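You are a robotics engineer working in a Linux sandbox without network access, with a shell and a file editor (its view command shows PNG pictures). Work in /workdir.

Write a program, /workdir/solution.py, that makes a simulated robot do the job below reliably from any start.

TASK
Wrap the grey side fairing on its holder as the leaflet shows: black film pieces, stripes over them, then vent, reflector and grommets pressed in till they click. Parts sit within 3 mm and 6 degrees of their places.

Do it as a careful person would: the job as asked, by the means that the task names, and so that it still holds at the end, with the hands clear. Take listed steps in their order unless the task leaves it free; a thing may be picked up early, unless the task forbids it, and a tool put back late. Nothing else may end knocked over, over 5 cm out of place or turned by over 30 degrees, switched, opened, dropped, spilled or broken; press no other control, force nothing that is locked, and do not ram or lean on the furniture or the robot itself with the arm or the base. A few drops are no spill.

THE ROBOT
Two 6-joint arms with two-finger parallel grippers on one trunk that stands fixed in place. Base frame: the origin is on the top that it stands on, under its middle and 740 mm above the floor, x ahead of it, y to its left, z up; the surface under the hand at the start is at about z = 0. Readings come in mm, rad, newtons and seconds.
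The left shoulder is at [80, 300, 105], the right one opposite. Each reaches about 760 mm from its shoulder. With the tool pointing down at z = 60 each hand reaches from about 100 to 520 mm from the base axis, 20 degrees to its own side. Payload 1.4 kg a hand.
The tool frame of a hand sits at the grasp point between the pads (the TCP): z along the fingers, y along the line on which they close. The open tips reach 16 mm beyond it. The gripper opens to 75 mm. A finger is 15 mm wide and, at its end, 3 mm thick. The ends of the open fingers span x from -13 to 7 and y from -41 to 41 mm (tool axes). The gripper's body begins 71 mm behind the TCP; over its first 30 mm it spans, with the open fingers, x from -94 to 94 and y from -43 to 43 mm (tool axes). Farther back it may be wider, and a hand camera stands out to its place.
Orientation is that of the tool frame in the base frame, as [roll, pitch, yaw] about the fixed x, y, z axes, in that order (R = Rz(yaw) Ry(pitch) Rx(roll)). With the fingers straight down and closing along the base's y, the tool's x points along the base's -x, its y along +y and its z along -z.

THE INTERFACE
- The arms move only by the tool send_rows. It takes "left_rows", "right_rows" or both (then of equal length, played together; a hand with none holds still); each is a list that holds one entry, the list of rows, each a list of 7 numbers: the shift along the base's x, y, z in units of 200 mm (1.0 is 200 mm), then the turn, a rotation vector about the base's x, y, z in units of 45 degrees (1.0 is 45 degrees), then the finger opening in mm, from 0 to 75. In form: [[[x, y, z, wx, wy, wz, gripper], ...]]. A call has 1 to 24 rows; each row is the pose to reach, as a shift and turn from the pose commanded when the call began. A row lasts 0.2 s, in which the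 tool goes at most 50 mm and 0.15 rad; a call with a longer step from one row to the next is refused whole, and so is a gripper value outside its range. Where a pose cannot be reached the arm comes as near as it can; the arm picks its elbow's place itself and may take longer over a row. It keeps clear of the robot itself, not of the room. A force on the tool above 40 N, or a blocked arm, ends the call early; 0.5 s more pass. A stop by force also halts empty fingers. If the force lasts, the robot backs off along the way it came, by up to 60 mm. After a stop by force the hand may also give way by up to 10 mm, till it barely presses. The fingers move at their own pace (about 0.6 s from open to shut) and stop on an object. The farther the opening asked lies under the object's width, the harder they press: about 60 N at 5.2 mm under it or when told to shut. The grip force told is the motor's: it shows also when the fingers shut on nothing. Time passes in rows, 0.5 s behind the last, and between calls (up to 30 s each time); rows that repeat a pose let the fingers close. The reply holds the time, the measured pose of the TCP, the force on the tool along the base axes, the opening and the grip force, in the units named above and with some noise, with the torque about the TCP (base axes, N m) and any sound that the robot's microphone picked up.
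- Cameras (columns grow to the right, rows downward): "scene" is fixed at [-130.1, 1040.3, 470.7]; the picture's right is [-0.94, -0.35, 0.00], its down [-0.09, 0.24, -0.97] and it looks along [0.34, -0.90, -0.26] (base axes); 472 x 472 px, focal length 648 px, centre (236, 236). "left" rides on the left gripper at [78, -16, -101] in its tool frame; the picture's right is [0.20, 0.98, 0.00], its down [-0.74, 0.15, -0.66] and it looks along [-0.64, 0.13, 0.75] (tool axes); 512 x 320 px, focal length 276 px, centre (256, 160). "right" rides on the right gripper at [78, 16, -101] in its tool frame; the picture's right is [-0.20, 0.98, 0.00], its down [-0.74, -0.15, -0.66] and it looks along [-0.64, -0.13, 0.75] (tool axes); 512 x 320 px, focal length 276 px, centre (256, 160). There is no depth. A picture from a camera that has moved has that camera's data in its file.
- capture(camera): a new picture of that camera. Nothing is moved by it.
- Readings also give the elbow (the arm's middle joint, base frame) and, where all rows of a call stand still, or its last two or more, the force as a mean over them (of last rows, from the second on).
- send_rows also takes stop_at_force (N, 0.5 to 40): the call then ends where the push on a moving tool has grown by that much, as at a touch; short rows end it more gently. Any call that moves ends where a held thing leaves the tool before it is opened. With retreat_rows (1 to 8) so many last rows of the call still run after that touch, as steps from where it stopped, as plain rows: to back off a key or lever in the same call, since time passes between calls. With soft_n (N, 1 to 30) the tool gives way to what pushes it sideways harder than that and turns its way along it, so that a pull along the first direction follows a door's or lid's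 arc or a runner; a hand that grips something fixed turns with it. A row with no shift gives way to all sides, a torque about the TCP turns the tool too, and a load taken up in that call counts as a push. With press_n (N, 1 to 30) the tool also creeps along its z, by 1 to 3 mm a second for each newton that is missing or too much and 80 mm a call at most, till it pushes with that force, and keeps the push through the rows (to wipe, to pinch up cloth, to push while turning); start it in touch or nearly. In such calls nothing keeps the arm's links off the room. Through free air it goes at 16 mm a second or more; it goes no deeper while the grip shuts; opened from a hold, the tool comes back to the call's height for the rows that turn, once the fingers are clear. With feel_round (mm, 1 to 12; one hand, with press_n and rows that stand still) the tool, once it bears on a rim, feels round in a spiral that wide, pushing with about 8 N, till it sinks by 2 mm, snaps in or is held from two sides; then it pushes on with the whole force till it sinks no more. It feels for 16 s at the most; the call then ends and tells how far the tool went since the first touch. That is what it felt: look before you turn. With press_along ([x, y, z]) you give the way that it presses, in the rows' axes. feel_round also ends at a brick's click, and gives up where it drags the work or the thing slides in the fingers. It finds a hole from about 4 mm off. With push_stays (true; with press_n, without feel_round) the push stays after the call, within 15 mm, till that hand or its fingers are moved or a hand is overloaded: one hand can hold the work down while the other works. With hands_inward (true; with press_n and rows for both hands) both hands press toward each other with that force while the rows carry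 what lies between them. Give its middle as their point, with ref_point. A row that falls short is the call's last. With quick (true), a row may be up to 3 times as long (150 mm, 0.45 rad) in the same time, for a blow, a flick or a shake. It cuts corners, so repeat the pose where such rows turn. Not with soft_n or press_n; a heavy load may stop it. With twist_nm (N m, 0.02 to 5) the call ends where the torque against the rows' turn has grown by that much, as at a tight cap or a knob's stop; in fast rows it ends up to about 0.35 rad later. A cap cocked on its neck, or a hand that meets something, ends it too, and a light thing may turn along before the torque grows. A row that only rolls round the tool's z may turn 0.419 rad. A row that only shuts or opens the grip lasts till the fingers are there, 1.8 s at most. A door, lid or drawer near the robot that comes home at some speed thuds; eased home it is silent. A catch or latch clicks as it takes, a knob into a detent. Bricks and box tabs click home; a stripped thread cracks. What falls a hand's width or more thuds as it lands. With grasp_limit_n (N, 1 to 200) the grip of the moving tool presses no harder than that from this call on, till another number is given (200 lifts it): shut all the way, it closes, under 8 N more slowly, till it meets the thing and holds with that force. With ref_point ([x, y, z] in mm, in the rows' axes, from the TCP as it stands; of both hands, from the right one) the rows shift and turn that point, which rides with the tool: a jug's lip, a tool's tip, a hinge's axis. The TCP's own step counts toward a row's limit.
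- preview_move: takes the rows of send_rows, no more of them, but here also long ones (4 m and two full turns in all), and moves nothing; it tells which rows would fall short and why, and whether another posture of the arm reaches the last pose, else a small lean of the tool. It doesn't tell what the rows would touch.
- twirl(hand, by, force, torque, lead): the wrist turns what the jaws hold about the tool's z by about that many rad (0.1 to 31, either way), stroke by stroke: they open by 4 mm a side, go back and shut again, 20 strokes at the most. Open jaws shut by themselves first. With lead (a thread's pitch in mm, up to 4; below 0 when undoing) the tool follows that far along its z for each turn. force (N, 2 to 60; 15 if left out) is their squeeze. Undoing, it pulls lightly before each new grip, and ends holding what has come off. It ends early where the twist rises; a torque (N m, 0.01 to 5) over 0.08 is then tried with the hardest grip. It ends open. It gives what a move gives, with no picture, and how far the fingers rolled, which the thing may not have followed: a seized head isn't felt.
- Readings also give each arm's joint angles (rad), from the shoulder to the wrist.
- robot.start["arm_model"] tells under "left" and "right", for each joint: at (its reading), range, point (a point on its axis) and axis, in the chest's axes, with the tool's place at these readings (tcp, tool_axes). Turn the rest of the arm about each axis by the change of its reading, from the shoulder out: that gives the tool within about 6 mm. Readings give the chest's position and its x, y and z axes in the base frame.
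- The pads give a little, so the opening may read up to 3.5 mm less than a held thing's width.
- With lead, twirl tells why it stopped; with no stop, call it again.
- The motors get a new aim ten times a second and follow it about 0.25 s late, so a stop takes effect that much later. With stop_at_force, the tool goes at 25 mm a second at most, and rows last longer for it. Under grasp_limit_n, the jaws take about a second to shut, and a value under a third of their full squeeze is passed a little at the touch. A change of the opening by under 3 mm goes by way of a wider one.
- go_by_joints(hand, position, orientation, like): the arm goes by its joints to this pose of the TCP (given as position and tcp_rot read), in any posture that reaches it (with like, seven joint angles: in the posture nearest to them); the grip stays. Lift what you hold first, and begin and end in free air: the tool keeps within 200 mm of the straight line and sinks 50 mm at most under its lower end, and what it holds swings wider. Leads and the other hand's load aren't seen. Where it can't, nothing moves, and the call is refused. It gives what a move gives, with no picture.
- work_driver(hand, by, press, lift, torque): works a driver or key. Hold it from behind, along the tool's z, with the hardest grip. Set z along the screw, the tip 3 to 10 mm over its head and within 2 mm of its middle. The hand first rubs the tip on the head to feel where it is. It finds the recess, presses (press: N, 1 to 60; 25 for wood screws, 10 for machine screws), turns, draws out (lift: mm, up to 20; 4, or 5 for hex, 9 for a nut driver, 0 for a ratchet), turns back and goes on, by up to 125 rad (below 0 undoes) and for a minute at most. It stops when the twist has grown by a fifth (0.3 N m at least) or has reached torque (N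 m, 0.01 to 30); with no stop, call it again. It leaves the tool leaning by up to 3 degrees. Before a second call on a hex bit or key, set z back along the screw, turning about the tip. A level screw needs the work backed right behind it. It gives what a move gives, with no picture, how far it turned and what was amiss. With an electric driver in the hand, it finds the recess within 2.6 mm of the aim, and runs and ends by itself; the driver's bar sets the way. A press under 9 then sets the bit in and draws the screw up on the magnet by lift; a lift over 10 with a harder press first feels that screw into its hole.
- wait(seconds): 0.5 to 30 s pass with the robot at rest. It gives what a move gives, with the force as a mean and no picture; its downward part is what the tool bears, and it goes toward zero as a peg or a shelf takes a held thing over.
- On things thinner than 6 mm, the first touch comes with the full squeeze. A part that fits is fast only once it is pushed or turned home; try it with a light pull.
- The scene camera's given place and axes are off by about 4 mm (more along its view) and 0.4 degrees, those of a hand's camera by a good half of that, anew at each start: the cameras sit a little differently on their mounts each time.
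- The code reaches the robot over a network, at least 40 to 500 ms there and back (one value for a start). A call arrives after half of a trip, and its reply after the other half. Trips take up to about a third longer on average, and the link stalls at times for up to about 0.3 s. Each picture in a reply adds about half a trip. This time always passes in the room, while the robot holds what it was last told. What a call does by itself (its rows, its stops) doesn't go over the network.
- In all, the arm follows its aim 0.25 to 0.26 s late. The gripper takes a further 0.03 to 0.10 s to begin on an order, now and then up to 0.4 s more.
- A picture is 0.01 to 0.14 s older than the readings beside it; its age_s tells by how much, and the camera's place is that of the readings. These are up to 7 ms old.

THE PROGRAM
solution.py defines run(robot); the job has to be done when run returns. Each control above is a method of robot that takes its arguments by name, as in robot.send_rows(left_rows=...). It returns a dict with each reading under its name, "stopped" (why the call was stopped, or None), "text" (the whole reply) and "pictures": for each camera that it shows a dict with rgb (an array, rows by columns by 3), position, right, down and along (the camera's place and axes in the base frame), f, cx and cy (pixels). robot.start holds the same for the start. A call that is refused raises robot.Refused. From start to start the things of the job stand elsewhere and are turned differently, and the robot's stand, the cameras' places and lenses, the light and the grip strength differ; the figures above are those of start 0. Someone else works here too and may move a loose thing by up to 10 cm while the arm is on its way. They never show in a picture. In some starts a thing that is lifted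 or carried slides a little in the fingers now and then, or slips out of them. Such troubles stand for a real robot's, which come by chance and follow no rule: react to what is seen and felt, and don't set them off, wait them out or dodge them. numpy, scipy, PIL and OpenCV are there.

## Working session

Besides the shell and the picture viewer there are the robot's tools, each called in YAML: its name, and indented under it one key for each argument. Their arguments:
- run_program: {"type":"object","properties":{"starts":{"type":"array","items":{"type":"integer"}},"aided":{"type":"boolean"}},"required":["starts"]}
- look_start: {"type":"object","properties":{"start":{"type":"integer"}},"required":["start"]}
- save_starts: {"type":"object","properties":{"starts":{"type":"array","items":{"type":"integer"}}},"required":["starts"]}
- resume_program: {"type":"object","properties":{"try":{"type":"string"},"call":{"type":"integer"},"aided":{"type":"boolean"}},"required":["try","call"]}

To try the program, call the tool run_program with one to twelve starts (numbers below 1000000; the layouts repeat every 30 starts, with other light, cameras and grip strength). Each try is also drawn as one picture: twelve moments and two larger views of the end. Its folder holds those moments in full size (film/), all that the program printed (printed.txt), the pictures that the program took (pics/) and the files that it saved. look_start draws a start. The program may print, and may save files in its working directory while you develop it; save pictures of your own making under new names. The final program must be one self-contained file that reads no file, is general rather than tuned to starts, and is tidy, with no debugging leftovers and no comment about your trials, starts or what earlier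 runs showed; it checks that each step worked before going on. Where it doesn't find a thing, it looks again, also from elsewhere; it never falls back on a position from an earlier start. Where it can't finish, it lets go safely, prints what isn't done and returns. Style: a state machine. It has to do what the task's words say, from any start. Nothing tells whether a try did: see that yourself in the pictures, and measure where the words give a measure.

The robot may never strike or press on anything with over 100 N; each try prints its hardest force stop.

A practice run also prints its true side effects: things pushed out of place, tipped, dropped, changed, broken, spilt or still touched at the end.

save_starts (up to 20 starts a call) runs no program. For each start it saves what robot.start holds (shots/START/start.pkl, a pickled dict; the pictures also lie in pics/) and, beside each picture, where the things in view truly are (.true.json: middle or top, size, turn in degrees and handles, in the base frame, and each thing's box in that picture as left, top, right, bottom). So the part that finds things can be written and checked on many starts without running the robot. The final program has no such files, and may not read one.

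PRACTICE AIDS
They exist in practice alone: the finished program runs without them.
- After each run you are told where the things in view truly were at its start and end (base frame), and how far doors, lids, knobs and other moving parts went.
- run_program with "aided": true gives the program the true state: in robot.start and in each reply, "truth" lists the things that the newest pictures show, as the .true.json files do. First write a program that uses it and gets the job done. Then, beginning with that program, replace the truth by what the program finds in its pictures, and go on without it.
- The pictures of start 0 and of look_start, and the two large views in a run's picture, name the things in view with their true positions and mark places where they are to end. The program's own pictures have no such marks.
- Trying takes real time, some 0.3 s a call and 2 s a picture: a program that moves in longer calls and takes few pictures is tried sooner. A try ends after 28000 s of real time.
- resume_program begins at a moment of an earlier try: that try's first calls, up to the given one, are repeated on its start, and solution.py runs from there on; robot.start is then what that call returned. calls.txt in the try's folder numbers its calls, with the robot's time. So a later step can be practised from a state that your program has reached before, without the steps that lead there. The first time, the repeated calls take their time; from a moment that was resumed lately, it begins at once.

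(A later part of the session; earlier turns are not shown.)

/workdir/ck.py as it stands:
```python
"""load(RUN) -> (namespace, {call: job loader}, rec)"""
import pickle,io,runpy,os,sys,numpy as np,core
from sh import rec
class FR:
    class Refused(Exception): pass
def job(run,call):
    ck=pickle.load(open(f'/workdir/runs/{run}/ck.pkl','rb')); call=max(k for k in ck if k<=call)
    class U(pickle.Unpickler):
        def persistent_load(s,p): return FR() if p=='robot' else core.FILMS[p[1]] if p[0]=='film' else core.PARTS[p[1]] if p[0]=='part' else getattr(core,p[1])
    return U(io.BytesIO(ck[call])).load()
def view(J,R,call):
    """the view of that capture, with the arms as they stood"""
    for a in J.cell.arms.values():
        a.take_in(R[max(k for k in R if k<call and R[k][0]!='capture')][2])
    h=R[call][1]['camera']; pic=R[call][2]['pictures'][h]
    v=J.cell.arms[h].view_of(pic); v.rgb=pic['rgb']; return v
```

```bash
cd /workdir && cat src/d_things.py && cat src/f_find.py
```

```text
# ---------------------------------------------------------------------- shapes of the things

# The fairing's frame: x from nose to tail, y away from the robot, z up from the bench.
TOP = np.array([(-58.6, -13.9, 42), (43.2, -13.9, 42), (43.2, 19.8, 42), (-58.6, 19.8, 42)])
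RIM = np.array([(-136.2, 9.4, 25.0), (-95.9, -38.0, 33.8), (-86.4, -49.3, 30.0), (39.6, -57.1, 27.3),
                (74.8, -39.0, 33.5), (105.5, -23.2, 25.2), (95.2, 42.8, 28.0), (77.1, 45.2, 32.9),
                (-40.5, 61.1, 27.2), (-85.9, 36.5, 36.0)])
FOOT = RIM[[0, 2, 3, 5, 6, 8]] * (1, 1, 0) + (0, 0, 13)
FACETS = {'near': np.vstack([TOP[0], RIM[1:5], TOP[1]]), 'tail': np.vstack([TOP[1], RIM[4:8], TOP[2]]),
          'far': np.vstack([TOP[2], RIM[7:], TOP[3]]), 'nose': np.vstack([TOP[3], RIM[9], RIM[:2], TOP[0]])}
SLOT = np.array([(-50.4, -3.2, 42), (7.5, -7.2, 42), (7.5, 12.7, 42), (-50.4, 8.7, 42)])
REFLECTOR_HOLE = vec(27.35, 2.77, 42)
LUG_HOLES = np.array([(29.4, 68.3, 24.1), (122.05, 10.5, 24.1), (-52.4, -68.0, 24.1)])
TRAY = np.array([(-1, -1, 0), (1, -1, 0), (1, 1, 0), (-1, 1, 0)]) * (148, 94, 0) + (0, 0, 20)


def plane_through(polygon):
    normal = unit(np.cross(polygon, np.roll(polygon, -1, 0)).sum(0))
    return np.r_[normal, normal @ polygon.mean(0)]


def wall(a, b):
    normal = unit(np.cross(b - a, Z))
    return np.r_[normal, normal @ a]


def inset(polygon, margin):
    walls = np.array([wall(a, b) for a, b in sides(polygon)])
    return np.array([np.r_[np.linalg.solve([u[:2], v[:2]], [u[3] - margin, v[3] - margin]), 0]
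                     for u, v in zip(np.roll(walls, 1, 0), walls)])


FAIRING = Solid([plane_through(face) for face in (TOP, *FACETS.values())] + [wall(a, b) for a, b in sides(FOOT)])


# A film that juts out this far begins to hang down.
BENDING_LENGTH = 48
# A film whose far end rests at this slope still slides; once it lies flat its glue clings.
RESTING_SLOPE = deg(11)


class Film:
    """A film piece. Its frame lies in its middle, with x pointing away from the tab.

    target is its place on the fairing and on_liner its place on its hand's liner block. It bends
    like a chain of plates. The fingertips reach to x = held on the first plate, hinge before its end.
    A shape of the film is its shift (x, y) and heading from the target, its sideways lean, and
    the slopes of its plates.
    """

    def __init__(self, name, hand, facet, lane, kind=DARK_GREY, stripe=None):
        self.name, self.hand, self.facet, self.kind = name, hand, facet, kind
        plane = plane_through(FACETS[facet])
        self.target = frame(FACETS[facet].mean(0), SIDE[hand] * X, plane[:3])
        if stripe is None:
            outline = inset(apply(inv(self.target), FACETS[facet]) * (1, 1, 0), 1.5)
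            middle = (outline.min(0) + outline.max(0)) / 2
            self.outline, self.target = outline - middle, self.target @ shift(middle)
        else:
            x, y, length, slant = stripe
            self.target[:3, 3] = x, y, (plane[3] - plane[:2] @ (x, y)) / plane[2]
            self.outline = np.array([(u * (length - abs(slant)) / 2 + v * slant / 2, 6 * v, 0)
                                     for u, v in ((-1, -1), (1, -1), (1, 1), (-1, 1))])
        self.length = np.ptp(self.outline[:, 0])
        self.on_liner = shift([self.length / 2 - 108, lane, 70.5])
        self.broad = np.ptp(self.outline[:, 1]) > 55
        self.joints = np.linspace(-0.5, 0.5, round(self.length / 23.5) + 1) * self.length
        self.held = min(self.joints[1] - 9.5, self.joints[0] + 14)
        self.hinge, self.free = self.joints[1] - self.held, self.length / 2 - self.held
        low, high = self.span(self.held - 4)
        leeway = max((high - low) / 2 - 12, 0)
        foremost = self.outline[self.outline[:, 0].argmin(), 1]
        self.hold = vec(self.held, np.clip(foremost, (low + high) / 2 - leeway, (low + high) / 2 + leeway), 0)

    def span(self, x):
        """From where to where in y the film reaches at x."""
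        ys = [a[1] + (b[1] - a[1]) * (x - a[0]) / (b[0] - a[0]) for a, b in sides(self.outline)
              if (a[0] <= x) != (b[0] <= x)]
        return min(ys), max(ys)

    def line(self, slopes):
        """How far the end of each plate is ahead of and below the hold."""
        lengths = np.diff(np.r_[self.held, self.joints[1:]])
        return np.cumsum(np.c_[np.cos(slopes), np.sin(slopes)] * lengths[:, None], 0)

    @functools.lru_cache(None)
    def droop(self, pitch, height=np.inf):
        """The plates' slopes when the tab is held at this pitch and height over a surface."""
        link = self.joints[1] - self.joints[0]
        widths, hinges = (vec(*(np.ptp(self.span(x)) for x in self.joints[1:-1] + off)) for off in (link / 2, 0.01))

        def slopes(bends):
            return pitch + np.r_[0, np.cumsum(bends)]

        def energy(bends):
            down = self.line(slopes(bends))[:, 1]
            return ((BENDING_LENGTH / link) ** 3 * hinges @ bends ** 2 - widths @ (down[1:] + down[:-1]) / link
                    + 10 * (np.maximum(down - height, 0) ** 2).sum())

        return slopes(minimize(energy, np.r_[-pitch, np.zeros(len(hinges) - 1)]).x)

    @functools.lru_cache(None)
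    def heights(self, pitch):
        """How high over a surface the tab is when the film lies flat, rests on its far end, and hangs free."""
        heights = np.linspace(0.2, 1, 17) * self.line(self.droop(pitch))[-1, 1]
        lying = 4 + 10 * np.sin(pitch)
        resting = np.interp(RESTING_SLOPE, [self.droop(pitch, height)[-1] for height in heights], heights)
        return lying, max(resting, lying + 3), heights[-1]

    def bent(self, shape, points):
        """Where points of the film are, in the target's frame, when it has that shape."""
        x, y, heading, lean, *slopes = shape
        back, up = (np.interp(points[..., 0], self.joints,
                              np.r_[np.cumsum((np.diff(self.joints) * part(slopes))[::-1])[::-1], 0])
                    for part in (np.cos, np.sin))
        points = np.stack([np.maximum(points[..., 0], self.length / 2) - back, points[..., 1] + lean * up, up], -1)
        return apply(shift([x, y, 0]) @ turn(Z, heading), points)

    def plates(self):
        """Points on the outline of each plate."""
        return np.array([[(x, y, 0) for x in np.linspace(a + 0.1, b - 0.1, 4) for y in self.span(x)]
                         for a, b in zip(self.joints, self.joints[1:])])

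    def spots(self, spacing, margin):
        """Points all over the film, row after row from the tab on."""
        ends = vec(margin - self.length / 2), vec(self.length / 2 - margin)
        points = []
        for k, x in enumerate(ends[0] + np.r_[0, spaced(*ends, spacing)] * (ends[1] - ends[0])):
            low, high = self.span(x)
            half = max((high - low) / 2 - margin, 0)
            ys = (low + high) / 2 + (np.linspace(-half, half, 1 + int(np.ceil(2 * half / spacing))) if half > 3 else 0)
            points += [(x, y, 0) for y in np.atleast_1d(ys)[::(-1) ** k]]
        return np.array(points)


FILMS = [Film('long film', 'right', 'near', 74.2),
         Film('tapered film', 'left', 'far', -74.2),
         Film('pointed film', 'left', 'nose', 8.2),
         Film('short film', 'right', 'tail', -5.9),
         Film('red stripe', 'left', 'far', 84.5, RED, (-5.1, 33.0, 80, -10)),
         Film('teal stripe', 'right', 'near', -84.4, TEAL, (-10.6, -27.15, 102, 10))]

# A liner block's frame: x from the edge with the tabs to the back, z up from the bench.
LINER = np.array([(-1, -1, 0), (1, -1, 0), (1, 1, 0), (-1, 1, 0)]) * (82.3, 102.5, 0) + (0, 0, 70)


def lathe(*rings):
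    """The corners of a round convex body with these (radius, z) rings."""
    circle = apply(turn(Z, np.arange(20) * np.pi / 10), X)
    return np.vstack([radius * circle + z * Z for radius, z in rings])


def slab(*corner_pairs):
    """The corners of a convex body: each (x, y, z) and its mirror image in y."""
    return np.vstack([corner_pairs, np.multiply(corner_pairs, (1, -1, 1))])


class Part:
    """A kind of press-in part. Its frame lies under its head, with the peg along -z.

    The first of its convex pieces is the one that the pads hold, at the height grip_at.
    """

    def __init__(self, name, pieces, places, grip_at, lens=False, bore=0):
        self.name, self.pieces, self.places, self.grip_at = name, pieces, places, grip_at
        self.lens, self.bore = lens, bore
        points = np.vstack(pieces)
        self.low, self.high = points.min(0), points.max(0)
        self.middle, self.radius = (self.low + self.high) / 2, norm(self.high - self.low) / 2
        self.points, self.depth = points, -self.low[2]
        self.round = self.high[0] < 1.2 * self.high[1]
        if self.round:
            tilts = [(heading, tilt, 0) for tilt in range(0, 181, 18)
                     for heading in 360 * spaced([0], [360 * np.sin(deg(tilt))], 18)]
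        else:
            tilts = itertools.product(range(0, 360, 10), [0], range(0, 360, 30))
        self.attitudes = np.array([turn(Z, a) @ turn(Y, b) @ turn(X, c) for a, b, c in deg(list(tilts))])

    def edges(self, view, pose):
        edges = Edges.outline(self.pieces, [DARK] * len(self.pieces), view, pose)
        sight = unit(apply(inv(pose), view.eye))[2]
        if self.lens and sight > 0:
            return Edges.join([edges[edges.points[:, 2] < 6.3], Edges.outline(self.pieces[-1:], [ORANGE], view, pose)])
        if self.bore and abs(sight) > 0.5:
            return Edges.join([edges, Edges.circle((self.high if sight > 0 else self.low) * Z, self.bore, DARK, 10)])
        return edges


LOUVRES = [slab((x - 3, w, 2.1), (x + 3, w, 2.1), (x + 1.4, w, 11.9), (x + 2.1, w, 11.9))
           for x, w in np.linspace((-24.2, 5.6), (23.8, 9.2), 7)]
VENT = Part('vent', [*np.roll(LOUVRES, 4, 0),
    slab((-32.4, 9.6, 0), (-32.4, 9.6, 2.1), (32.4, 13.9, 0), (32.4, 13.9, 2.1)),
    slab((-28, 5.3, 0), (-28, 5.3, -7), (28, 9.3, 0), (28, 9.3, -7))], {'vent': SLOT.mean(0)}, 7)
REFLECTOR = Part('reflector', [lathe((11.9, 0), (11.9, 6.3)), lathe((3, 0), (3, -9)),
                               lathe((11.1, 6.4), (11.1, 9), (9, 11))], {'reflector': REFLECTOR_HOLE}, 3.5, lens=True)
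GROMMET = Part('grommet', [lathe((9.3, 0), (9.3, 8.4), (8, 9.6)), lathe((5.5, 0), (5.5, -6.2), (4.3, -7.4))],
               {f'grommet {k + 1}': hole for k, hole in enumerate(LUG_HOLES)}, 4.5, bore=2.5)
PARTS = [VENT, REFLECTOR, GROMMET]


# ---------------------------------------------------------------------------- finding things

FREE = vec(30, 30, 30, 0.15, 0.15, 0.15)
NEARLY_KNOWN = vec(3, 3, 2, 0.015, 0.015, 0.015)


def step_up(value, level, width):
    return np.clip((value - level) / width + 0.5, 0, 1)


def whiteness(light, warm, red):
    return 2 * step_up(light, 0.75, 0.3) * step_up(-np.hypot(warm, red), -0.22, 0.12) - 1


def finger_edges(view, pose):
    pieces = finger_pieces(view.opening)
    edges = Edges.outline(pieces, [DARK_GREY] * len(pieces), view, pose)
    return edges[edges.points[:, 2] > -50]


def fairing_edges(view, pose, done):
    """The edges that the fairing shows when the things in done are on it."""
    eye = apply(inv(pose), view.eye)
    rim, foot = Edges.polygon(RIM, GREY, 4), Edges.polygon(FOOT, GREY, 4)
    several = [rim[rim.facing(eye) < 0], foot[foot.facing(eye) > 0.1]]
    wrapped = {film.facet for film in FILMS if film.name in done}
    for name, facet in FACETS.items():
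        if name not in wrapped:
            several.append(Edges.line(facet[-1], facet[0], CREASE, 4))
            if not wrapped:
                several.append(Edges.line(facet[0], facet[1], CREASE, 4))
    for film in FILMS[:4]:
        if film.name in done:
            edges = Edges.polygon(film.outline, DARK, 4).at(done[film.name])
            several.append(edges[edges.points[:, 2] > 41])
    openings = [Edges.circle(hole, 5.4, WOODEN) for k, hole in enumerate(LUG_HOLES) if f'grommet {k + 1}' not in done]
    if 'vent' not in done:
        openings += [Edges.polygon(SLOT, DARK, 3), Edges.circle(REFLECTOR_HOLE, 3.3, DARK)]
    edges = Edges.join(several + [e[e.facing(eye) > -0.1] for e in openings])
    return edges[~FAIRING.hides(edges.points, eye)]


def fit_fairing(view, guess, done, spread=FREE, reaches=(10, 7, 5, 3, 2, 2)):
    """The fairing's pose in the view, or None."""
    fit = Fit([view], lambda v, pose: fairing_edges(v, pose, done), guess, spread, reaches)
    return fit if fit.found >= 45 and fit.share > 0.62 else None


def spot_fairing(view, low, high):
    """Looks for the grey fairing on its wooden holder in this area."""
    pose, score = match_plan(view, 28, low, high, lambda light, warm, red: 1 - 2 * step_up(warm, 0.22, 0.15),
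                             [(TRAY * 1.1, -0.6), (FOOT, 1)], deg(np.arange(-120, -59, 5)))
    return fit_fairing(view, pose, (), reaches=(16, 12, 10, 7, 5, 3, 2, 2)) if score > 0.3 else None


def fit_block(view, guess, films, spread=FREE, reaches=(10, 7, 5, 3, 2, 2)):
    """The pose of a liner block that bears these films, or None."""
    border = Edges.polygon(LINER, BRIGHT, 4)
    several = []
    for film in films:
        low, high = film.span(-83 - film.on_liner[0, 3]) + film.on_liner[1, 3]
        border = border[(border.points[:, 0] > -80) | (abs(border.points[:, 1] - (low + high) / 2) > (high - low) / 2 + 3)]
        edges = Edges.polygon(film.outline, film.kind, 3).at(film.on_liner)
        several.append(edges[edges.points[:, 0] > -80])
    edges = Edges.join([border] + several)
    fit = Fit([view], lambda v, pose: edges, guess, spread, reaches)
    return fit if fit.found >= 50 and fit.share > 0.7 else None


def spot_block(view, films, low, high):
    """Looks for a liner block that bears these films in this area."""
    pattern = [(LINER * 1.22, -0.7), (LINER, 1)] + [(apply(f.on_liner, f.outline), -1) for f in films]
    pose, score = match_plan(view, 70, low, high, whiteness, pattern, deg(np.arange(-60, 61, 4)))
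    return fit_block(view, pose, films, reaches=(14, 10, 7, 5, 3, 2, 2)) if score > 0.3 else None


def fit_film(view, film, target, expected):
    """The shape, near the expected one, of a film whose far end rests on the fairing; or None."""
    slopes = expected[4:]
    flat = Edges.polygon(film.outline, film.kind, 2)
    flat = flat[flat.points[:, 0] > (film.held if slopes.any() else -np.inf)]
    height = np.r_[0, 0, 0, 0, np.diff(film.joints) * np.cos(slopes)]
    prior = (np.diag(np.r_[10, 15, 0.2, 0.04, 0.03, np.where(slopes[1:] > 0.02, 0.07, 0.02)] ** -2.0)
             + np.outer(height, height) / 2.5 ** 2)

    def placed(shape, points):
        return apply(target, film.bent(shape, points))

    def fitted(shape):
        for reach in (10, 7, 5, 3, 2, 2):
            edges = flat[view.shows(placed(shape, flat.points))]
            if len(edges) < 20:
                return 0, 0, shape
            points, along, outward = (placed(shape, edges.points + 0.3 * way) for way in (0, edges.along, edges.outward))
            seen = Edges(points, unit(along - points), unit(outward - points), edges.kinds)
            normal, misses, found = search_edges(view, seen, reach)
            moved = view.project(np.array([placed(shape + step, edges.points) for step in 1e-3 * np.eye(len(shape))]))
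            rates = 1e3 * ((moved - view.project(points)) * normal).sum(-1).T
            step, _, count = best_step(rates, misses, found, reach, prior * 2.5, shape - expected)
            shape = shape + step
        return count, count / len(edges), shape

    swings = np.arange(-21, 22, 7) / film.free
    count, share, shape = max((fitted(expected + np.r_[x, -film.held * swing, swing, 0, 0 * slopes])
                               for x in (0, -7, 7) for swing in swings), key=lambda fit: fit[0])
    return shape if count >= 20 and share > 0.55 else None


def part_colours(view):
    """For each pixel, how much it looks like black plastic, and how much like the reflector's lens."""
    light, warm, red = view.colours()
    return (step_up(-light, -0.5, 0.14) * step_up(-warm, -0.33, 0.14),
            step_up(warm, 0.88, 0.2) * step_up(-red / np.maximum(warm, 0.1), -0.615, 0.04))


def spot_parts(view):
    """Blobs that may be loose parts: for each its place, its kind and how unlike that kind it is."""
    spots = []
    black, orange = part_colours(view)
    blocked = cv2.dilate(view.covered, np.ones((3, 3)), borderValue=1)
    for mask, kinds in ((black, ((VENT, 70, 30), (GROMMET, 22, 19))), (orange, ((REFLECTOR, 23, 20),))):
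        mask = cv2.morphologyEx(((mask > 0.5) & (view.covered == 0)).astype(np.uint8), cv2.MORPH_OPEN, np.ones((3, 3)))
        for outline in cv2.findContours(mask, cv2.RETR_EXTERNAL, cv2.CHAIN_APPROX_NONE)[0]:
            centre, size, _ = cv2.minAreaRect(outline)
            point = view.on_level(vec(*centre) + 0.5, 11)
            size = (np.sort(size)[::-1] + 1) * view.depth(point) / view.focal
            doubt, kind = min(((abs(np.log(size / usual)).sum(), kind) for kind, *usual in kinds), key=lambda k: k[0])
            doubt += 0.25 * blocked[outline[:, 0, 1], outline[:, 0, 0]].any()
            if doubt < 1.1 and view.depth(point) < 520:
                spots.append((point, kind, doubt))
    return spots


def match_part(view, part, near, attitudes, reach):
    """For each attitude of the part: how well it matches within reach of a point, and on which ray."""
    scale = 1.2 * view.focal / view.depth(near)
    half, wander = int(part.radius / 1.2) + 4, int(reach / 1.2)
    cells = np.arange(-half - wander, half + wander + 1)
    centre = view.project(near)
    black, orange = part_colours(view)
    evidence = (2 * np.dstack([black, orange, np.maximum(black, orange * part.lens)]) - 1) * (view.covered == 0)[..., None]
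    evidence[[0, -1]] = evidence[:, [0, -1]] = 0
    patch = sample(evidence.astype(np.float32), centre + scale * np.dstack(np.meshgrid(cells, cells)))
    scores, rays = [], []
    for attitude in attitudes:
        pose, drawing = shift(near) @ attitude @ shift(-part.middle), np.zeros((6 * half + 3,) * 2 + (3,), np.float32)
        paints = [(piece, (1, 0, 0)) for piece in part.pieces]
        if part.lens:
            paints = (paints[:-1] + [(part.pieces[-1], (0, 1, 0))])[::1 if apply(inv(pose), view.eye)[2] > 0 else -1]
        for piece, paint in paints:
            fill(drawing, 3 * ((view.project(apply(pose, piece)) - centre) / scale + half + 0.5), paint)
        kernel = cv2.resize(drawing, None, fx=1 / 3, fy=1 / 3, interpolation=cv2.INTER_AREA)
        inside = kernel.sum(-1)
        kernel[..., 2] = inside - cv2.dilate(inside, np.ones((3, 3)), iterations=3)
        _, score, _, spot = cv2.minMaxLoc(cv2.matchTemplate(patch, kernel / abs(kernel).sum(), cv2.TM_CCORR))
        scores.append(score)
        rays.append(view.ray(centre + scale * (vec(*spot) - wander)))
    return np.array(scores), np.array(rays)


def fit_jointly(views, part, pose, tilt):
    """Fits the part in views whose cameras may each be a little off."""
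    views = [copy.copy(view) for view in views]
    for _ in range(2):
        for view in views:
            alone = Fit([view], part.edges, pose, (4, 4, 4, 1e-4, 1e-4, 1e-4), (8, 5, 3))
            view.camera = shift(place(pose) - place(alone.pose)) @ view.camera
        fit = Fit(views, part.edges, pose, (2, 2, 2, tilt, tilt, 0.1), (4, 3, 2))
        pose = fit.pose
    return fit


def recognise(views, part, near):
    """The pose of such a part near a point, from views in different directions, or None."""
    def match(attitudes, reach):
        scores, rays = map(np.array, zip(*(match_part(view, part, near, attitudes, reach) for view in views)))
        across = np.eye(3) - rays[..., None] * rays[..., None, :]
        pull = sum(a @ view.eye for a, view in zip(across, views)) + 0.01 * near
        return scores.mean(0), np.linalg.solve(across.sum(0) + 0.01 * np.eye(3), pull[..., None])[..., 0]

    scores, middles = match(part.attitudes[::3], 24)
    near = middles[scores.argmax()]
    scores, middles = match(part.attitudes, 8)
    upright = part.attitudes[:, 2, 2] > 0.99
    best = (0.55, None)
    for k in [*np.argsort(-scores * upright)[:1 + 2 * (not part.round)], *np.argsort(-scores * ~upright)[:5]]:
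        if scores[k] > 0.45:
            pose = shift(middles[k]) @ part.attitudes[k] @ shift(-part.middle)
            fit = fit_jointly(views, part, pose, 0.02 if upright[k] else 0.15)
            best = max(best, (fit.share + 0.06 * upright[k], fit.pose), key=lambda b: b[0])
    return best[1]


def fit_part(view, part, guess, spread, reaches=(12, 9, 6, 4, 3, 2)):
    """The part's pose in the view, or None."""
    fit = Fit([view], part.edges, guess, spread, reaches)
    return fit if fit.found >= 14 and fit.share > 0.55 else None
```

```bash
cd /workdir && cat t_held.py && cat t_plan.py && cat x_film.py && cat hook.py
```

```text
from ck import *
from core import *
import glob,re,sys
np.set_printoptions(precision=1,suppress=True,linewidth=200)
def fit_held(view, film, plate):
    """By how much the hanging film has turned in the fingers, or None if it does not show."""
    flat = Edges.polygon(film.outline, film.kind, 2)
    flat = flat[flat.points[:, 0] > film.held + 3]
    fits = {}
    for angle in deg(np.arange(-48, 49, 3)):
        pose = plate @ turn(Z, angle)
        pitch = np.round(np.arctan2(-pose[2, 0], pose[2, 2]) * 25) / 25
        shape = np.r_[0, 0, 0, 0, film.droop(pitch)]
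        points, along, outward = (film.bent(shape, flat.points + 0.3 * way) for way in (0, flat.along, flat.outward))
        edges = Edges(points - film.bent(shape, film.hold), unit(along - points), unit(outward - points), flat.kinds)
        fits[angle] = Fit([view], lambda v, p: edges, pose @ turn(Y, -pitch), (1.5, 1.5, 0.7, 0.004, 0.05, 0.004), (9, 6, 4, 3, 2))
        fits[angle].d=step_of(inv(pose @ turn(Y, -pitch))@fits[angle].pose)*(1,1,1,57,57,57)
    return fits
for d in sorted(glob.glob(sys.argv[1])):
    run=d[5:]; L=open(d+'/log.txt').read(); R=rec(run)
    for m in re.finditer(r'\[(\d+)\] STATE carry (\w+)',L):
        c=int(m.group(1)); J=job(run,c); w=J.work; v=view(J,R,c)
        rest=L[m.end():]; e=re.search(r'STATE pin |Traceback',rest); sk=re.findall(r'meas S.*hd +(\S+) .*skew (\S+)',rest[:e.start() if e else None])
        fits=fit_held(v,w.film,v.tool@inv(pinch_poses(w.side,w.skew,0,0)))
        o=sorted(fits,key=lambda a:-fits[a].found)
        print(run,c,m.group(2),w.side,'skew %.0f'%np.degrees(w.skew),'first hd',sk[0][0] if sk else None,'last skew',sk[-1][1] if sk else None,'|',*['%.0f:%d/%d'%(np.degrees(a),fits[a].found,fits[a].seen) for a in o[:4]],fits[o[0]].d,flush=True)
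from scene import *
import sys,time
for i in map(int,sys.argv[1:] or range(30)):
    c=cell(i); out=[]
    for f in FILMS:
        if f.hand not in c.blocks: out.append('?'); continue
        w=FilmWork(c,f)
        try: w.plan()
        except Trouble: out.append('FAIL'); continue
        s="%+d p%d/%d/%d s%d"%(w.side,*np.degrees(w.pitches[[0,6,7]]).round(),round(np.degrees(w.skew)))+('r' if w.rolls.any() else '')
        h=w.holder; h.q=h.solve(w.over_facet(-1)); h.opening=h.grip=0; w.shape=w.expected(-1)
        aways=w.drawn_back(w.over_facet(-1),w.pitches[LYING]); away=aways[h.strain(aways,AJAR).argmin()]
        h.claim=[h.solve(away)]
        t=w.pin_poses()
        s+=(' NOPIN' if t is None else ' %dl%.0f'%(len(t),np.degrees(np.arccos(min(1,-t[0][:3,2]@w.target[:3,2])))))
        h.claim=[]
        out.append(s)
    print(i,'|'.join(out),flush=True)

@dev
def run(robot):
    global SPACING
    job=make_job(robot); v=variant()%3
    SPACING=18
    if not RESUME: job.queue=[job.queue[i] for i in ((0,5,3),(1,4,2),(2,3,0))[v]]
    drive(job)
# ---- dev hook (not in the final program)
import pickle as _pk, sys as _sys, time as _time, traceback as _tb, types as _ty, io as _io
np.set_printoptions(precision=2,suppress=True,linewidth=200)
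_REC=[]; _LOG=open('log.txt','w',buffering=1); _N=[0]; _CK={}
def log(*a): print(f'[{_N[0]}]',*a,file=_LOG)
class _Robot:
    def __init__(s,r): s.r=r; s.start=r.start; s.Refused=r.Refused; _REC.append(('start',{},r.start))
    def __getattr__(s,name):
        def call(**k):
            o=getattr(s.r,name)(**k); _REC.append((name,k,o)); _N[0]+=1
            if name!='capture':
                extra=[l for l in o['text'].split('\n') if l and not l.startswith(('stops so far','t:','left_','right_','chest','left joints','right joints'))]
                if extra and name!='preview_move': log('  !',name,[a for a in k if 'rows' in a],' | '.join(extra)[:300])
            return o
        return call
class _P(_pk.Pickler):
    def persistent_id(s,o):
        if isinstance(o,_Robot): return 'robot'
        if isinstance(o,Film): return ('film',FILMS.index(o))
        if isinstance(o,type) and globals().get(o.__name__) is o and o is not Rotation: return ('class',o.__name__)
        if isinstance(o,Part): return ('part',PARTS.index(o))
def _dump(o): b=_io.BytesIO(); _P(b).dump(o); return b.getvalue()
def _load(b,robot):
    class U(_pk.Unpickler):
        def persistent_load(s,p): return robot if p=='robot' else FILMS[p[1]] if p[0]=='film' else PARTS[p[1]] if p[0]=='part' else globals()[p[1]]
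    return U(_io.BytesIO(b)).load()
def dev(main):
    def run(robot):
        t=_time.process_time()
        try: main(_Robot(robot))
        except Exception: log(_tb.format_exc()); print('DEV CRASH')
        finally: log('cpu',_time.process_time()-t); _pk.dump(_REC,open('rec.pkl','wb')); _pk.dump(_CK,open('ck.pkl','wb'))
    return run
def watch(owner,name,say):
    f=getattr(owner,name) if not isinstance(owner,dict) else owner[name]
    def g(*a,**k):
        r=f(*a,**k); say(r,*a,**k); return r
    g.__name__=name
    if isinstance(owner,dict): owner[name]=g
    else: setattr(owner,name,g)
def _st(T): return step_of(T)*[1,1,1,57.3,57.3,57.3]
_fit0=Fit.__init__
def _fit(s,views,e,pose,spread,reaches):
    _fit0(s,views,e,pose,spread,reaches); log('   fit',_sys._getframe(1).f_code.co_name,f'{s.found}/{s.seen}',_st(inv(pose)@s.pose))
Fit.__init__=_fit
def make_job(robot):
    if not RESUME: return Job(robot)
    ck=_pk.load(open(f'/workdir/runs/{RESUME[0]}/ck.pkl','rb')); _N[0]=RESUME[1]
    return _load(ck[RESUME[1]],robot)
def drive(job,stop=lambda name,piece: False):
    _JOB[:]=[job]
    while job.queue is not None:
        name,piece=job.state.__name__,getattr(job.state.__self__,'name','')
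        _CK[_N[0]]=_dump(job)
        if name not in ('steer','lower'): log('STATE',name,piece,'t',job.cell.arms['left'].reply['t'])
        if stop(name,piece): break
        job.step()
watch(FilmWork,'plan',lambda r,s: log('plan',s.name,'pitch',np.degrees(s.pitches).round(),'roll',np.sign(s.rolls),'skew %.0f'%np.degrees(s.skew),'side',s.side,'angle %.0f'%np.degrees(s.angle)))
def _meas(r,s,v,ex):
    if not r: log('measure FAILED'); return
    f=s.film; h=f.hold; tip=vec(f.length/2,0,0); ta=f.bent(s.shape,tip)-f.bent(ex,tip); tb=f.bent(s.shape,h)-f.bent(ex,h)
    if not ex[4:].any(): log('FINAL',s.name,'x y deg',s.shape[:3]*(1,1,57.3),'corner %.1f'%norm(f.bent(s.shape,f.outline)-f.outline).max(),'col',np.percentile(v.colours(v.project(apply(s.fairing@f.target,f.bent(s.shape,f.spots(5,3))))),(10,50,90),axis=1).T.ravel().round(1)); return
    log('meas S%.2f r%d'%(s.share,s.looks),'tip %5.1f %5.1f'%tuple(ta[:2]),'tab %5.1f %5.1f %5.1f'%tuple(tb),'hd %4.1f'%np.degrees(s.shape[2]),'sl %2.0f'%np.degrees(s.shape[-1]),'off',s.offset.round(1),'skew %.0f'%np.degrees(s.skew),'F' if s.fairing is not s.cell.fairing else '-')
watch(FilmWork,'measure',_meas)
def _blk(s,spread,f=FilmWork.see_block):
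    a=s.tools()[PINCHING]; r=f(s,spread); b=s.tools()[PINCHING]; B=s.cell.blocks[s.holder.hand][:3,:3]
    log('see_block',r,'moved',(place(b)-place(a))@B,'tool off',(place(s.holder.tool)-place(b))@B); return r
FilmWork.see_block=_blk
watch(FilmWork,'dab',lambda r,s,a,tools: log('dab',a.hand,len(tools),'off',(place(a.tool)-place(tools[-1]))@(s.cell.fairing@s.lying)[:3,:3],'lean %.0f'%np.degrees(np.arccos(-tools[0][:3,2]@(s.cell.fairing@s.lying)[:3,2])),'force',a.force))
_LAG=[]
watch(Arm,'lag',lambda r,s: _LAG.append(int(round(norm(r)))) if _sys._getframe(2).f_code.co_name=='peel' else None)
watch(FilmWork,'peel',lambda r,s: (log('lags',_LAG),_LAG.clear()))
def variant():
    import os,re
    log('cwd',os.getcwd()); m=re.search(r'start(\d+)',os.getcwd())
    if m and not RESUME: return int(m.group(1))//30
    for k in range(100):
        try: os.mkdir(f'/workdir/cnt/{k}'); return k
        except FileExistsError: pass
def half_survey(c,hand):
    for arm in c.arms.values():
        up = shift(75 * Z) @ arm.tool; outward = unit(np.cross(Z, place(up) - shoulder(arm.hand)))
        arm.glide(frame(place(up), up[:3, 0], apply(turn(outward, deg(-20)), -Z)))
    arm=c.arms[hand]; c.park(arm.other); c.calibrate(arm); c.find_block(arm); del c.bench.solids['unknown']
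watch(Search,'examine',lambda r,s,part,p: log('examine',part.name,p.round(),None if r is None else (place(r).round(1),'tilt %.0f'%np.degrees(np.arccos(min(1,r[2,2]))))))
watch(Search,'scan',lambda r,s,a,b: log('scan unseen',s.unseen.sum(),[(x[1].name[0],*x[0][:2].round().astype(int).tolist(),round(float(x[2]),1)) for x in s.blobs]))
watch(PartWork,'plan',lambda r,s: log('plan',s.name,s.arm.hand,s.hole,'pick z',(s.pose@s.grasp)[:3,2],'x',(s.pose@s.grasp)[:3,0],'place z',(s.goal@s.grasp)[:3,2],'x',(s.goal@s.grasp)[:3,0],place(s.goal).round()))
watch(PartWork,'in_hand',lambda r,s,v: log('in_hand',r,'tips',place(s.grasp),'z',s.grasp[:3,2],'opening',s.arm.opening))
_JOB=[]
def _pushlog(r,s,f,*a,**k):
    w=_JOB[0].work
    if f.any(): log('push',f[2],'force',s.force,'part-goal',place(inv(w.goal)@s.tool@inv(w.grasp)),'op',s.opening,s.heard)
watch(Arm,'push',_pushlog)
watch(PartWork,'probe',lambda r,s,o: log('probe',o[:2],'->',r,'turn',np.degrees(rotvec(inv(s.goal)@s.arm.tool@inv(s.grasp))),'F',s.arm.force,s.arm.heard))
watch(FilmWork,'rock_loose',lambda r,s,t: log('rock_loose',r,'lag %.1f'%norm(s.holder.lag())))
def _letgo(s,away,f=FilmWork.let_go):
    s.holder.snap(); f(s,away); log('let_go lag',s.holder.lag()@s.target[:3,:3],'helper',s.helper.lag()@s.target[:3,:3]); s.holder.snap()
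FilmWork.let_go=_letgo
def _peel(s,f=FilmWork.peel):
    r=f(s); return r
def _pinch(s,f=FilmWork.pinch):
    r=f(s); s.holder.snap(); return r
_pinch.__name__='pinch'; FilmWork.pinch=_pinch
```

```bash
cd /workdir && cat src/b_arm.py && cat src/a_head.py && cat src/j_job.py src/g_cell.py
```

```text
# --------------------------------------------------------------------------- shape of an arm

SIDE = {'left': 1, 'right': -1}
JOINT_AXES = (Z, Y, Y, Y, X, Z)
JOINT_LOW = vec(-2.58, -1.535, 0.40, -1.535, -1.535, -2.059)
JOINT_HIGH = vec(2.58, 2.059, 3.054, 1.535, 1.535, 2.059)
LINKS = np.array([(20, 0, 0), (0, 0, 264.03), (-60.03, 0, 245), (0, 0, 74.04), (0, 0, 0)], float)
WRIST_TO_TIP = vec(44, 0, 182.28)
TIP_TO_TCP = shift([0, 0, -16])
LINK_MASSES = ((1, 1.4, (0, 0, 132)), (2, 1.0, (-30, 0, 122)), (3, 0.45, (0, 0, 37)),
               (4, 0.4, (0, 0, 0)), (5, 0.7, (15, 0, 70)))
# Balls (link, x, y, z, radius) that cover the arm behind the gripper.
ARM_BALLS = np.array([(1, 0, 0, 90, 48), (1, 0, 0, 150, 48), (1, 0, 0, 210, 52), (2, -15, 0, 0, 68),
                      (2, -60, 0, 50, 52), (2, -60, 0, 105, 44), (2, -60, 0, 155, 42),
                      (2, -60, 0, 200, 42), (3, 0, 0, 0, 50), (3, -62, 0, 66, 54),
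                      (5, 0, 0, -5, 40), (5, 0, 0, 28, 38), (5, 0, 0, 60, 38)], float)
WRIST_BALL = 9
# Cuts through a finger of the shut gripper: z, then from where to where it reaches in x and in y.
FINGER = np.array([(0, -6, 5.6, 0.2, 3.1), (-21.3, -24, 5.7, 0.4, 5.4), (-51, -51, 6.3, 2.4, 16.7),
                   (-61, -66, 6, 2, 25), (-68, -90, 6, 0, 28), (-82, -93, 6, 0, 28)])
GRIPPER_BODY = ((-93, -44, -102), (5, 44, -80))


def shoulder(hand):
    return vec(60, 300 * SIDE[hand], 105)


def link_poses(hand, q):
    """Poses of the six links and, last, of the tool, for joint angles q[..., 6]."""
    poses = [shift(shoulder(hand)) @ turn(Z, q[..., 0])]
    for joint in range(1, 6):
        poses.append(poses[-1] @ shift(LINKS[joint - 1]) @ turn(JOINT_AXES[joint], q[..., joint]))
    return poses + [poses[-1] @ shift(WRIST_TO_TIP)]


def joints_for(hand, tool):
    """Joint angles that put the tool at the pose(s); out of reach, the elbow is past its limit."""
    wrist = apply(tool, -WRIST_TO_TIP) - shoulder(hand)
    swing = np.arctan2(wrist[..., 1], wrist[..., 0])
    m = turn(Z, -swing) @ tool
    pitch = (np.arctan2(m[..., 0, 2], m[..., 2, 2]) + 1) % (2 * np.pi) - 1
    out = norm(wrist[..., :2]) - LINKS[0, 0] - LINKS[3, 2] * np.sin(pitch)
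    up = wrist[..., 2] - LINKS[3, 2] * np.cos(pitch)
    upper, fore = norm(LINKS[1:3])
    bend = np.arccos(np.clip((out ** 2 + up ** 2 - upper ** 2 - fore ** 2) / (2 * upper * fore), -1, 1))
    lift = np.arctan2(out, up) - np.arctan2(fore * np.sin(bend), upper + fore * np.cos(bend))
    elbow = bend - np.arctan2(LINKS[2, 0], LINKS[2, 2])
    return np.stack([swing, lift, elbow, pitch - lift - elbow, np.arcsin(np.clip(-m[..., 1, 2], -1, 1)),
                     np.arctan2(m[..., 1, 0], m[..., 1, 1])], -1)


def joint_room(q):
    return np.minimum(q - JOINT_LOW, JOINT_HIGH - q).min(-1)


def gravity_torques(hand, q):
    poses = link_poses(hand, q)
    torques = np.zeros(q.shape)
    for link, mass, centre in LINK_MASSES:
        centre = apply(poses[link], vec(*centre))
        for joint in range(1, link + 1):
            moment = np.cross(centre - place(poses[joint]), -9.81e-3 * mass * Z)
            torques[..., joint] += (moment * (poses[joint][..., :3, :3] @ JOINT_AXES[joint])).sum(-1)
    return torques


def finger_pieces(opening):
    """Convex pieces (their corners, tool frame) of both fingers, from the tips back."""
    pieces = []
    for sign in (1, -1):
        rings = [[(x, sign * (opening / 2 + y), z) for x in (x0, x1) for y in (y0, y1)]
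                 for z, x0, x1, y0, y1 in FINGER]
        pieces += [np.array(a + b) for a, b in zip(rings, rings[1:])]
    return pieces


def gripper_balls(hand, opening):
    """Balls (x, y, z, radius; tool frame) on the gripper, with more room the farther from the tips."""
    balls = []
    for z in (0, -4, -9, -16, -25, -36, -48, -60, -68, -80):
        x0, x1, y0, y1 = (np.interp(-z, -FINGER[:, 0], column) for column in FINGER.T[1:])
        for x in np.linspace(x0, x1, 2 + int((x1 - x0) / 24)):
            balls += [(x, sign * (opening / 2 + y), z, -0.07 * z) for sign in (1, -1) for y in (y0, y1)]
    balls += [(x, y, -92, 16) for x in (-86, -57, -29, 0) for y in (-36, 0, 36)]
    side = SIDE[hand]
    return np.array(balls + [(81, -16 * side, -122, 24), (45, -12 * side, -126, 14), (10, -6 * side, -128, 14)])


def gripper_bulk(hand, opening):
    """Coarser balls on the gripper, as wide as the robot's guard against meeting itself takes it."""
    return np.array([(-48, 0, -72, 73), (81, -17 * SIDE[hand], -126, 34), (35, -10 * SIDE[hand], -126, 16)]
                    + [(x, sign * opening / 2, z, r) for x, z, r in ((0, -6, 5), (-8, -22, 15)) for sign in (1, -1)])


"""Wraps the grey side fairing: four black films, two stripes, then vent, reflector and grommets.

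The job is a state machine (class Job, at the end). Everything is found with the hand cameras by
fitting shape models to edges in the pictures; the fits to the fairing also calibrate the arms.
Lengths are in mm, angles in rad, poses are 4 x 4 matrices in the base frame. A tool pose has
its origin between the fingertips.
"""
import contextlib
import copy
import functools
import itertools

import cv2
import numpy as np
from scipy.optimize import minimize
from scipy.sparse.csgraph import dijkstra
from scipy.spatial.transform import Rotation

# ---------------------------------------------------------------------------------- geometry

X, Y, Z = np.eye(3)
deg = np.radians


def vec(*values):
    return np.array(values, float)


def norm(v):
    return np.linalg.norm(v, axis=-1)


def unit(v):
    return v / np.maximum(norm(v), 1e-9)[..., None]


def shift(p):
    p = np.asarray(p, float)
    pose = np.tile(np.eye(4), p.shape[:-1] + (1, 1))
    pose[..., :3, 3] = p
    return pose


def turn(axis, angle=1.0):
    """Pose(s) turned by angle about axis; without an angle, axis is a rotation vector."""
    w = np.asarray(angle, float)[..., None] * axis
    pose = shift(np.zeros(w.shape))
    pose[..., :3, :3] = Rotation.from_rotvec(w.reshape(-1, 3)).as_matrix().reshape(w.shape + (3,))
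    return pose


def frame(origin, x, z):
    """Pose(s) with this z axis and an x axis as near to x as can be."""
    origin, x, z = np.broadcast_arrays(origin, x, unit(z))
    y = unit(np.cross(z, x))
    pose = shift(origin)
    pose[..., :3, :3] = np.stack([np.cross(y, z), y, z], -1)
    return pose


def place(pose):
    return pose[..., :3, 3]


def rotvec(pose):
    r = pose[..., :3, :3]
    return Rotation.from_matrix(r.reshape(-1, 3, 3)).as_rotvec().reshape(r.shape[:-1])


def inv(pose):
    return np.linalg.inv(pose)


def apply(pose, points):
    """Points, given in the frame of the pose(s), in the frame outside it."""
    moved = points @ np.swapaxes(pose[..., :3, :3], -1, -2)
    return moved + (place(pose) if np.ndim(points) == 1 else place(pose)[..., None, :])


def nudge(step):
    """The small pose with this shift and rotation vector."""
    return shift(step[..., :3]) @ turn(step[..., 3:])


def step_of(pose):
    return np.concatenate([place(pose), rotvec(pose)], -1)


def spaced(a, b, spacing, least=1):
    """Evenly spaced fractions of the way from a to b, without the start."""
    count = max(least, int(np.ceil(norm(np.subtract(b, a)) / spacing)))
    return np.arange(1, count + 1) / count


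def between(a, b, fractions):
    """Poses on the straight way from pose a to pose b."""
    poses = turn(rotvec(b @ inv(a)), fractions) @ a
    poses[..., :3, 3] = place(a) + np.asarray(fractions)[..., None] * (place(b) - place(a))
    return poses


def line_through(poses):
    """Poses close together on the straight lines from the first pose through the others."""
    return np.concatenate([between(a, b, spaced(place(a), place(b), 6, 3)) for a, b in zip(poses, poses[1:])])


def grid(*axes):
    """All combinations of the values, as one flat array for each axis."""
    return [a.ravel() for a in np.meshgrid(*axes, indexing='ij')]


def corners(low, high):
    return np.array(list(itertools.product(*zip(low, high))), float)


def sides(polygon):
    return zip(polygon, np.roll(polygon, -1, 0))


class Solid:
    """A convex body, given by its planes (outward normal, offset)."""

    def __init__(self, planes):
        self.planes = np.asarray(planes, float)

    @classmethod
    def box(cls, low, high):
        return cls(np.c_[np.vstack([np.eye(3), -np.eye(3)]), np.r_[high, np.negative(low)]])

    def at(self, pose):
        normals = self.planes[:, :3] @ pose[:3, :3].T
        return Solid(np.c_[normals, self.planes[:, 3] + normals @ place(pose)])

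    def distance(self, points):
        return (points @ self.planes[:, :3].T - self.planes[:, 3]).max(-1)

    def hides(self, points, eye, slack=0.4):
        """Which points lie behind the body, seen from eye."""
        out = points @ self.planes[:, :3].T - self.planes[:, 3] + slack
        rate = (eye - points) @ self.planes[:, :3].T
        cross = -out / np.where(abs(rate) < 1e-9, 1e-9, rate)
        enter = np.where(rate < 0, cross, 0).max(-1)
        leave = np.where(rate >= 0, cross, 1).min(-1)
        return np.maximum(enter, 0) < np.minimum(leave, 1)


# ----------------------------------------------------------------------------------- the job

class Job:
    """The state machine. A state is a method that returns the next state."""

    def __init__(self, robot):
        self.cell = Cell(robot)
        self.queue = ([FilmWork(self.cell, film) for film in FILMS]
                      + [PartWork(self.cell, part) for part in PARTS for _ in part.places])
        self.state = self.survey

    def survey(self):
        self.cell.survey()
        return self.next_piece

    def next_piece(self):
        self.work = self.queue.pop(0) if self.queue else None
        return self.finish if self.work is None else self.work.begin

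    def finish(self):
        for arm in self.cell.arms.values():
            self.cell.park(arm)
        self.queue = None

    def step(self):
        self.state = self.state() or self.next_piece

    def run(self):
        while self.queue is not None:
            self.step()


def run(robot):
    Job(robot).run()
# ------------------------------------------------------------------------- the bench as a whole

class Cell:
    """The robot at its bench, and what it knows of the things there."""

    def __init__(self, robot):
        self.bench = Bench()
        self.arms = {hand: Arm(robot, hand, self.bench) for hand in SIDE}
        left, right = self.arms.values()
        left.other, right.other = right, left
        self.calibration = Calibration([left, right])
        self.blocks = {}
        self.done = {}
        self.search = Search(self)

    @property
    def fairing(self):
        return self.calibration.fairing

    def park(self, arm):
        side = SIDE[arm.hand]
        ahead, x, y, z = grid([0.55, 0.75], [330, 290, 370], [380, 440, 320], [210, 250, 290])
        tools = frame(np.c_[x, side * y, z], -X, np.c_[ahead, 0 * x + 0.15 * side, 0 * x - 0.82])
        tool = arm.choose(tools, np.arange(len(tools), dtype=float), 15)
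        if tool is None:
            raise Trouble(f'the {arm.hand} arm finds no place to wait')
        if norm(place(tool) - place(arm.tool)) > 10:
            arm.travel(tool)

    def sight_fairing(self, arm, view, search=False):
        """Fits the fairing in the view and calibrates with it; gives the fit or None."""
        fit = None if self.fairing is None else fit_fairing(view, self.fairing, self.done)
        if fit is None and search:
            fit = spot_fairing(view, (100, -420), (520, 320))
        if fit is not None:
            self.calibration.add(arm, view, fit)
            self.bench.set_fairing(self.fairing)
        return fit

    def find_fairing(self, arm):
        for y in (-50, -190, 90, -50):
            guess = shift([300, y, 0]) @ turn(Z, deg(-90)) if self.fairing is None else self.fairing
            view = arm.look_at(apply(guess, RIM + 2 * Z), 390, vec(0.45, -0.3 * SIDE[arm.hand] + y / 1000, -0.85),
                               AJAR)
            if view is not None and self.sight_fairing(arm, view, search=True):
                return
        raise Trouble('the fairing is not to be seen')

    def calibrate(self, arm):
        """Finds the camera's true mount from the fingers, and the arm's errors from views of the fairing."""
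        side = SIDE[arm.hand]
        views = [arm.view_of(arm.robot.start['pictures'][arm.hand])]
        views[0].opening = arm.robot.start[arm.hand + '_opening']
        self.find_fairing(arm)
        for toward, wrist in (((0.5, -0.3, -0.8), (0, 0)), ((0.1, -0.5, -0.85), (-0.4, 0.8)),
                              ((0.6, -0.1, -0.8), (0.6, -0.2)), ((0.7, -0.55, -0.5), (0, -1.2)),
                              ((0.2, -0.8, -0.55), (-0.6, 1.5)), ((0.5, -0.6, -0.6), (-0.7, -0.4)),
                              ((0.3, -0.2, -0.9), (0.3, 0.6)), ((0.6, -0.4, -0.7), (0.3, -0.7))):
            view = arm.look_at(apply(self.fairing, RIM + 2 * Z), 280, vec(*toward) * (1, side, 1), AJAR,
                               wrist=side * vec(*wrist), stiffness=1.5)
            if view is not None and self.sight_fairing(arm, view, search=True):
                views.append(view)
        if len(views) < 5:
            raise Trouble(f'the {arm.hand} camera sees the fairing too badly')
        for view in views:
            view.camera = arm.told_mount
            view.covered[:] = 0
        fit = Fit(views, finger_edges, np.eye(4), (2, 2, 2, 1e-4, 1e-4, 1e-4), (9, 6, 4, 2, 2))
        arm.mount = inv(fit.pose) @ arm.told_mount
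        for _ in range(3):
            self.calibration.improve()
        self.bench.set_fairing(self.fairing)

    def films_on(self, hand):
        return [film for film in FILMS if film.hand == hand and film.name not in self.done]

    def set_block(self, hand, pose):
        self.blocks[hand] = pose
        self.bench.set_block(hand, pose)

    def find_block(self, arm):
        side = SIDE[arm.hand]
        around = self.blocks.get(arm.hand, shift(place(self.fairing) + (115, 320 * side, 0)))
        for aside, toward in (((0, 0, 0), (0.5, 0, -0.85)), ((-70, -60 * side, 0), (0.3, -0.2 * side, -0.9)),
                              ((0, 90 * side, 0), (0.6, 0.1 * side, -0.8))):
            view = arm.look_at(apply(around, LINER + 3 * Z) + aside, 300, vec(*toward))
            fit = view and spot_block(view, self.films_on(arm.hand), place(around) - 220, place(around) + 220)
            if fit:
                middle = apply(fit.pose, 70 * Z)
                self.set_block(arm.hand, frame(middle * (1, 1, 0), fit.pose[:3, 0], Z))
                return
        raise Trouble(f'the {arm.hand} liner block is not to be seen')

    def survey(self):
        for arm in self.arms.values():
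            up = shift(75 * Z) @ arm.tool
            outward = unit(np.cross(Z, place(up) - shoulder(arm.hand)))
            arm.glide(frame(place(up), up[:3, 0], apply(turn(outward, deg(-20)), -Z)))
        self.park(self.arms['right'])
        for arm in self.arms.values():
            self.calibrate(arm)
            self.park(arm)
        for arm in self.arms.values():
            self.find_block(arm)
            self.park(arm)
        del self.bench.solids['unknown']
```

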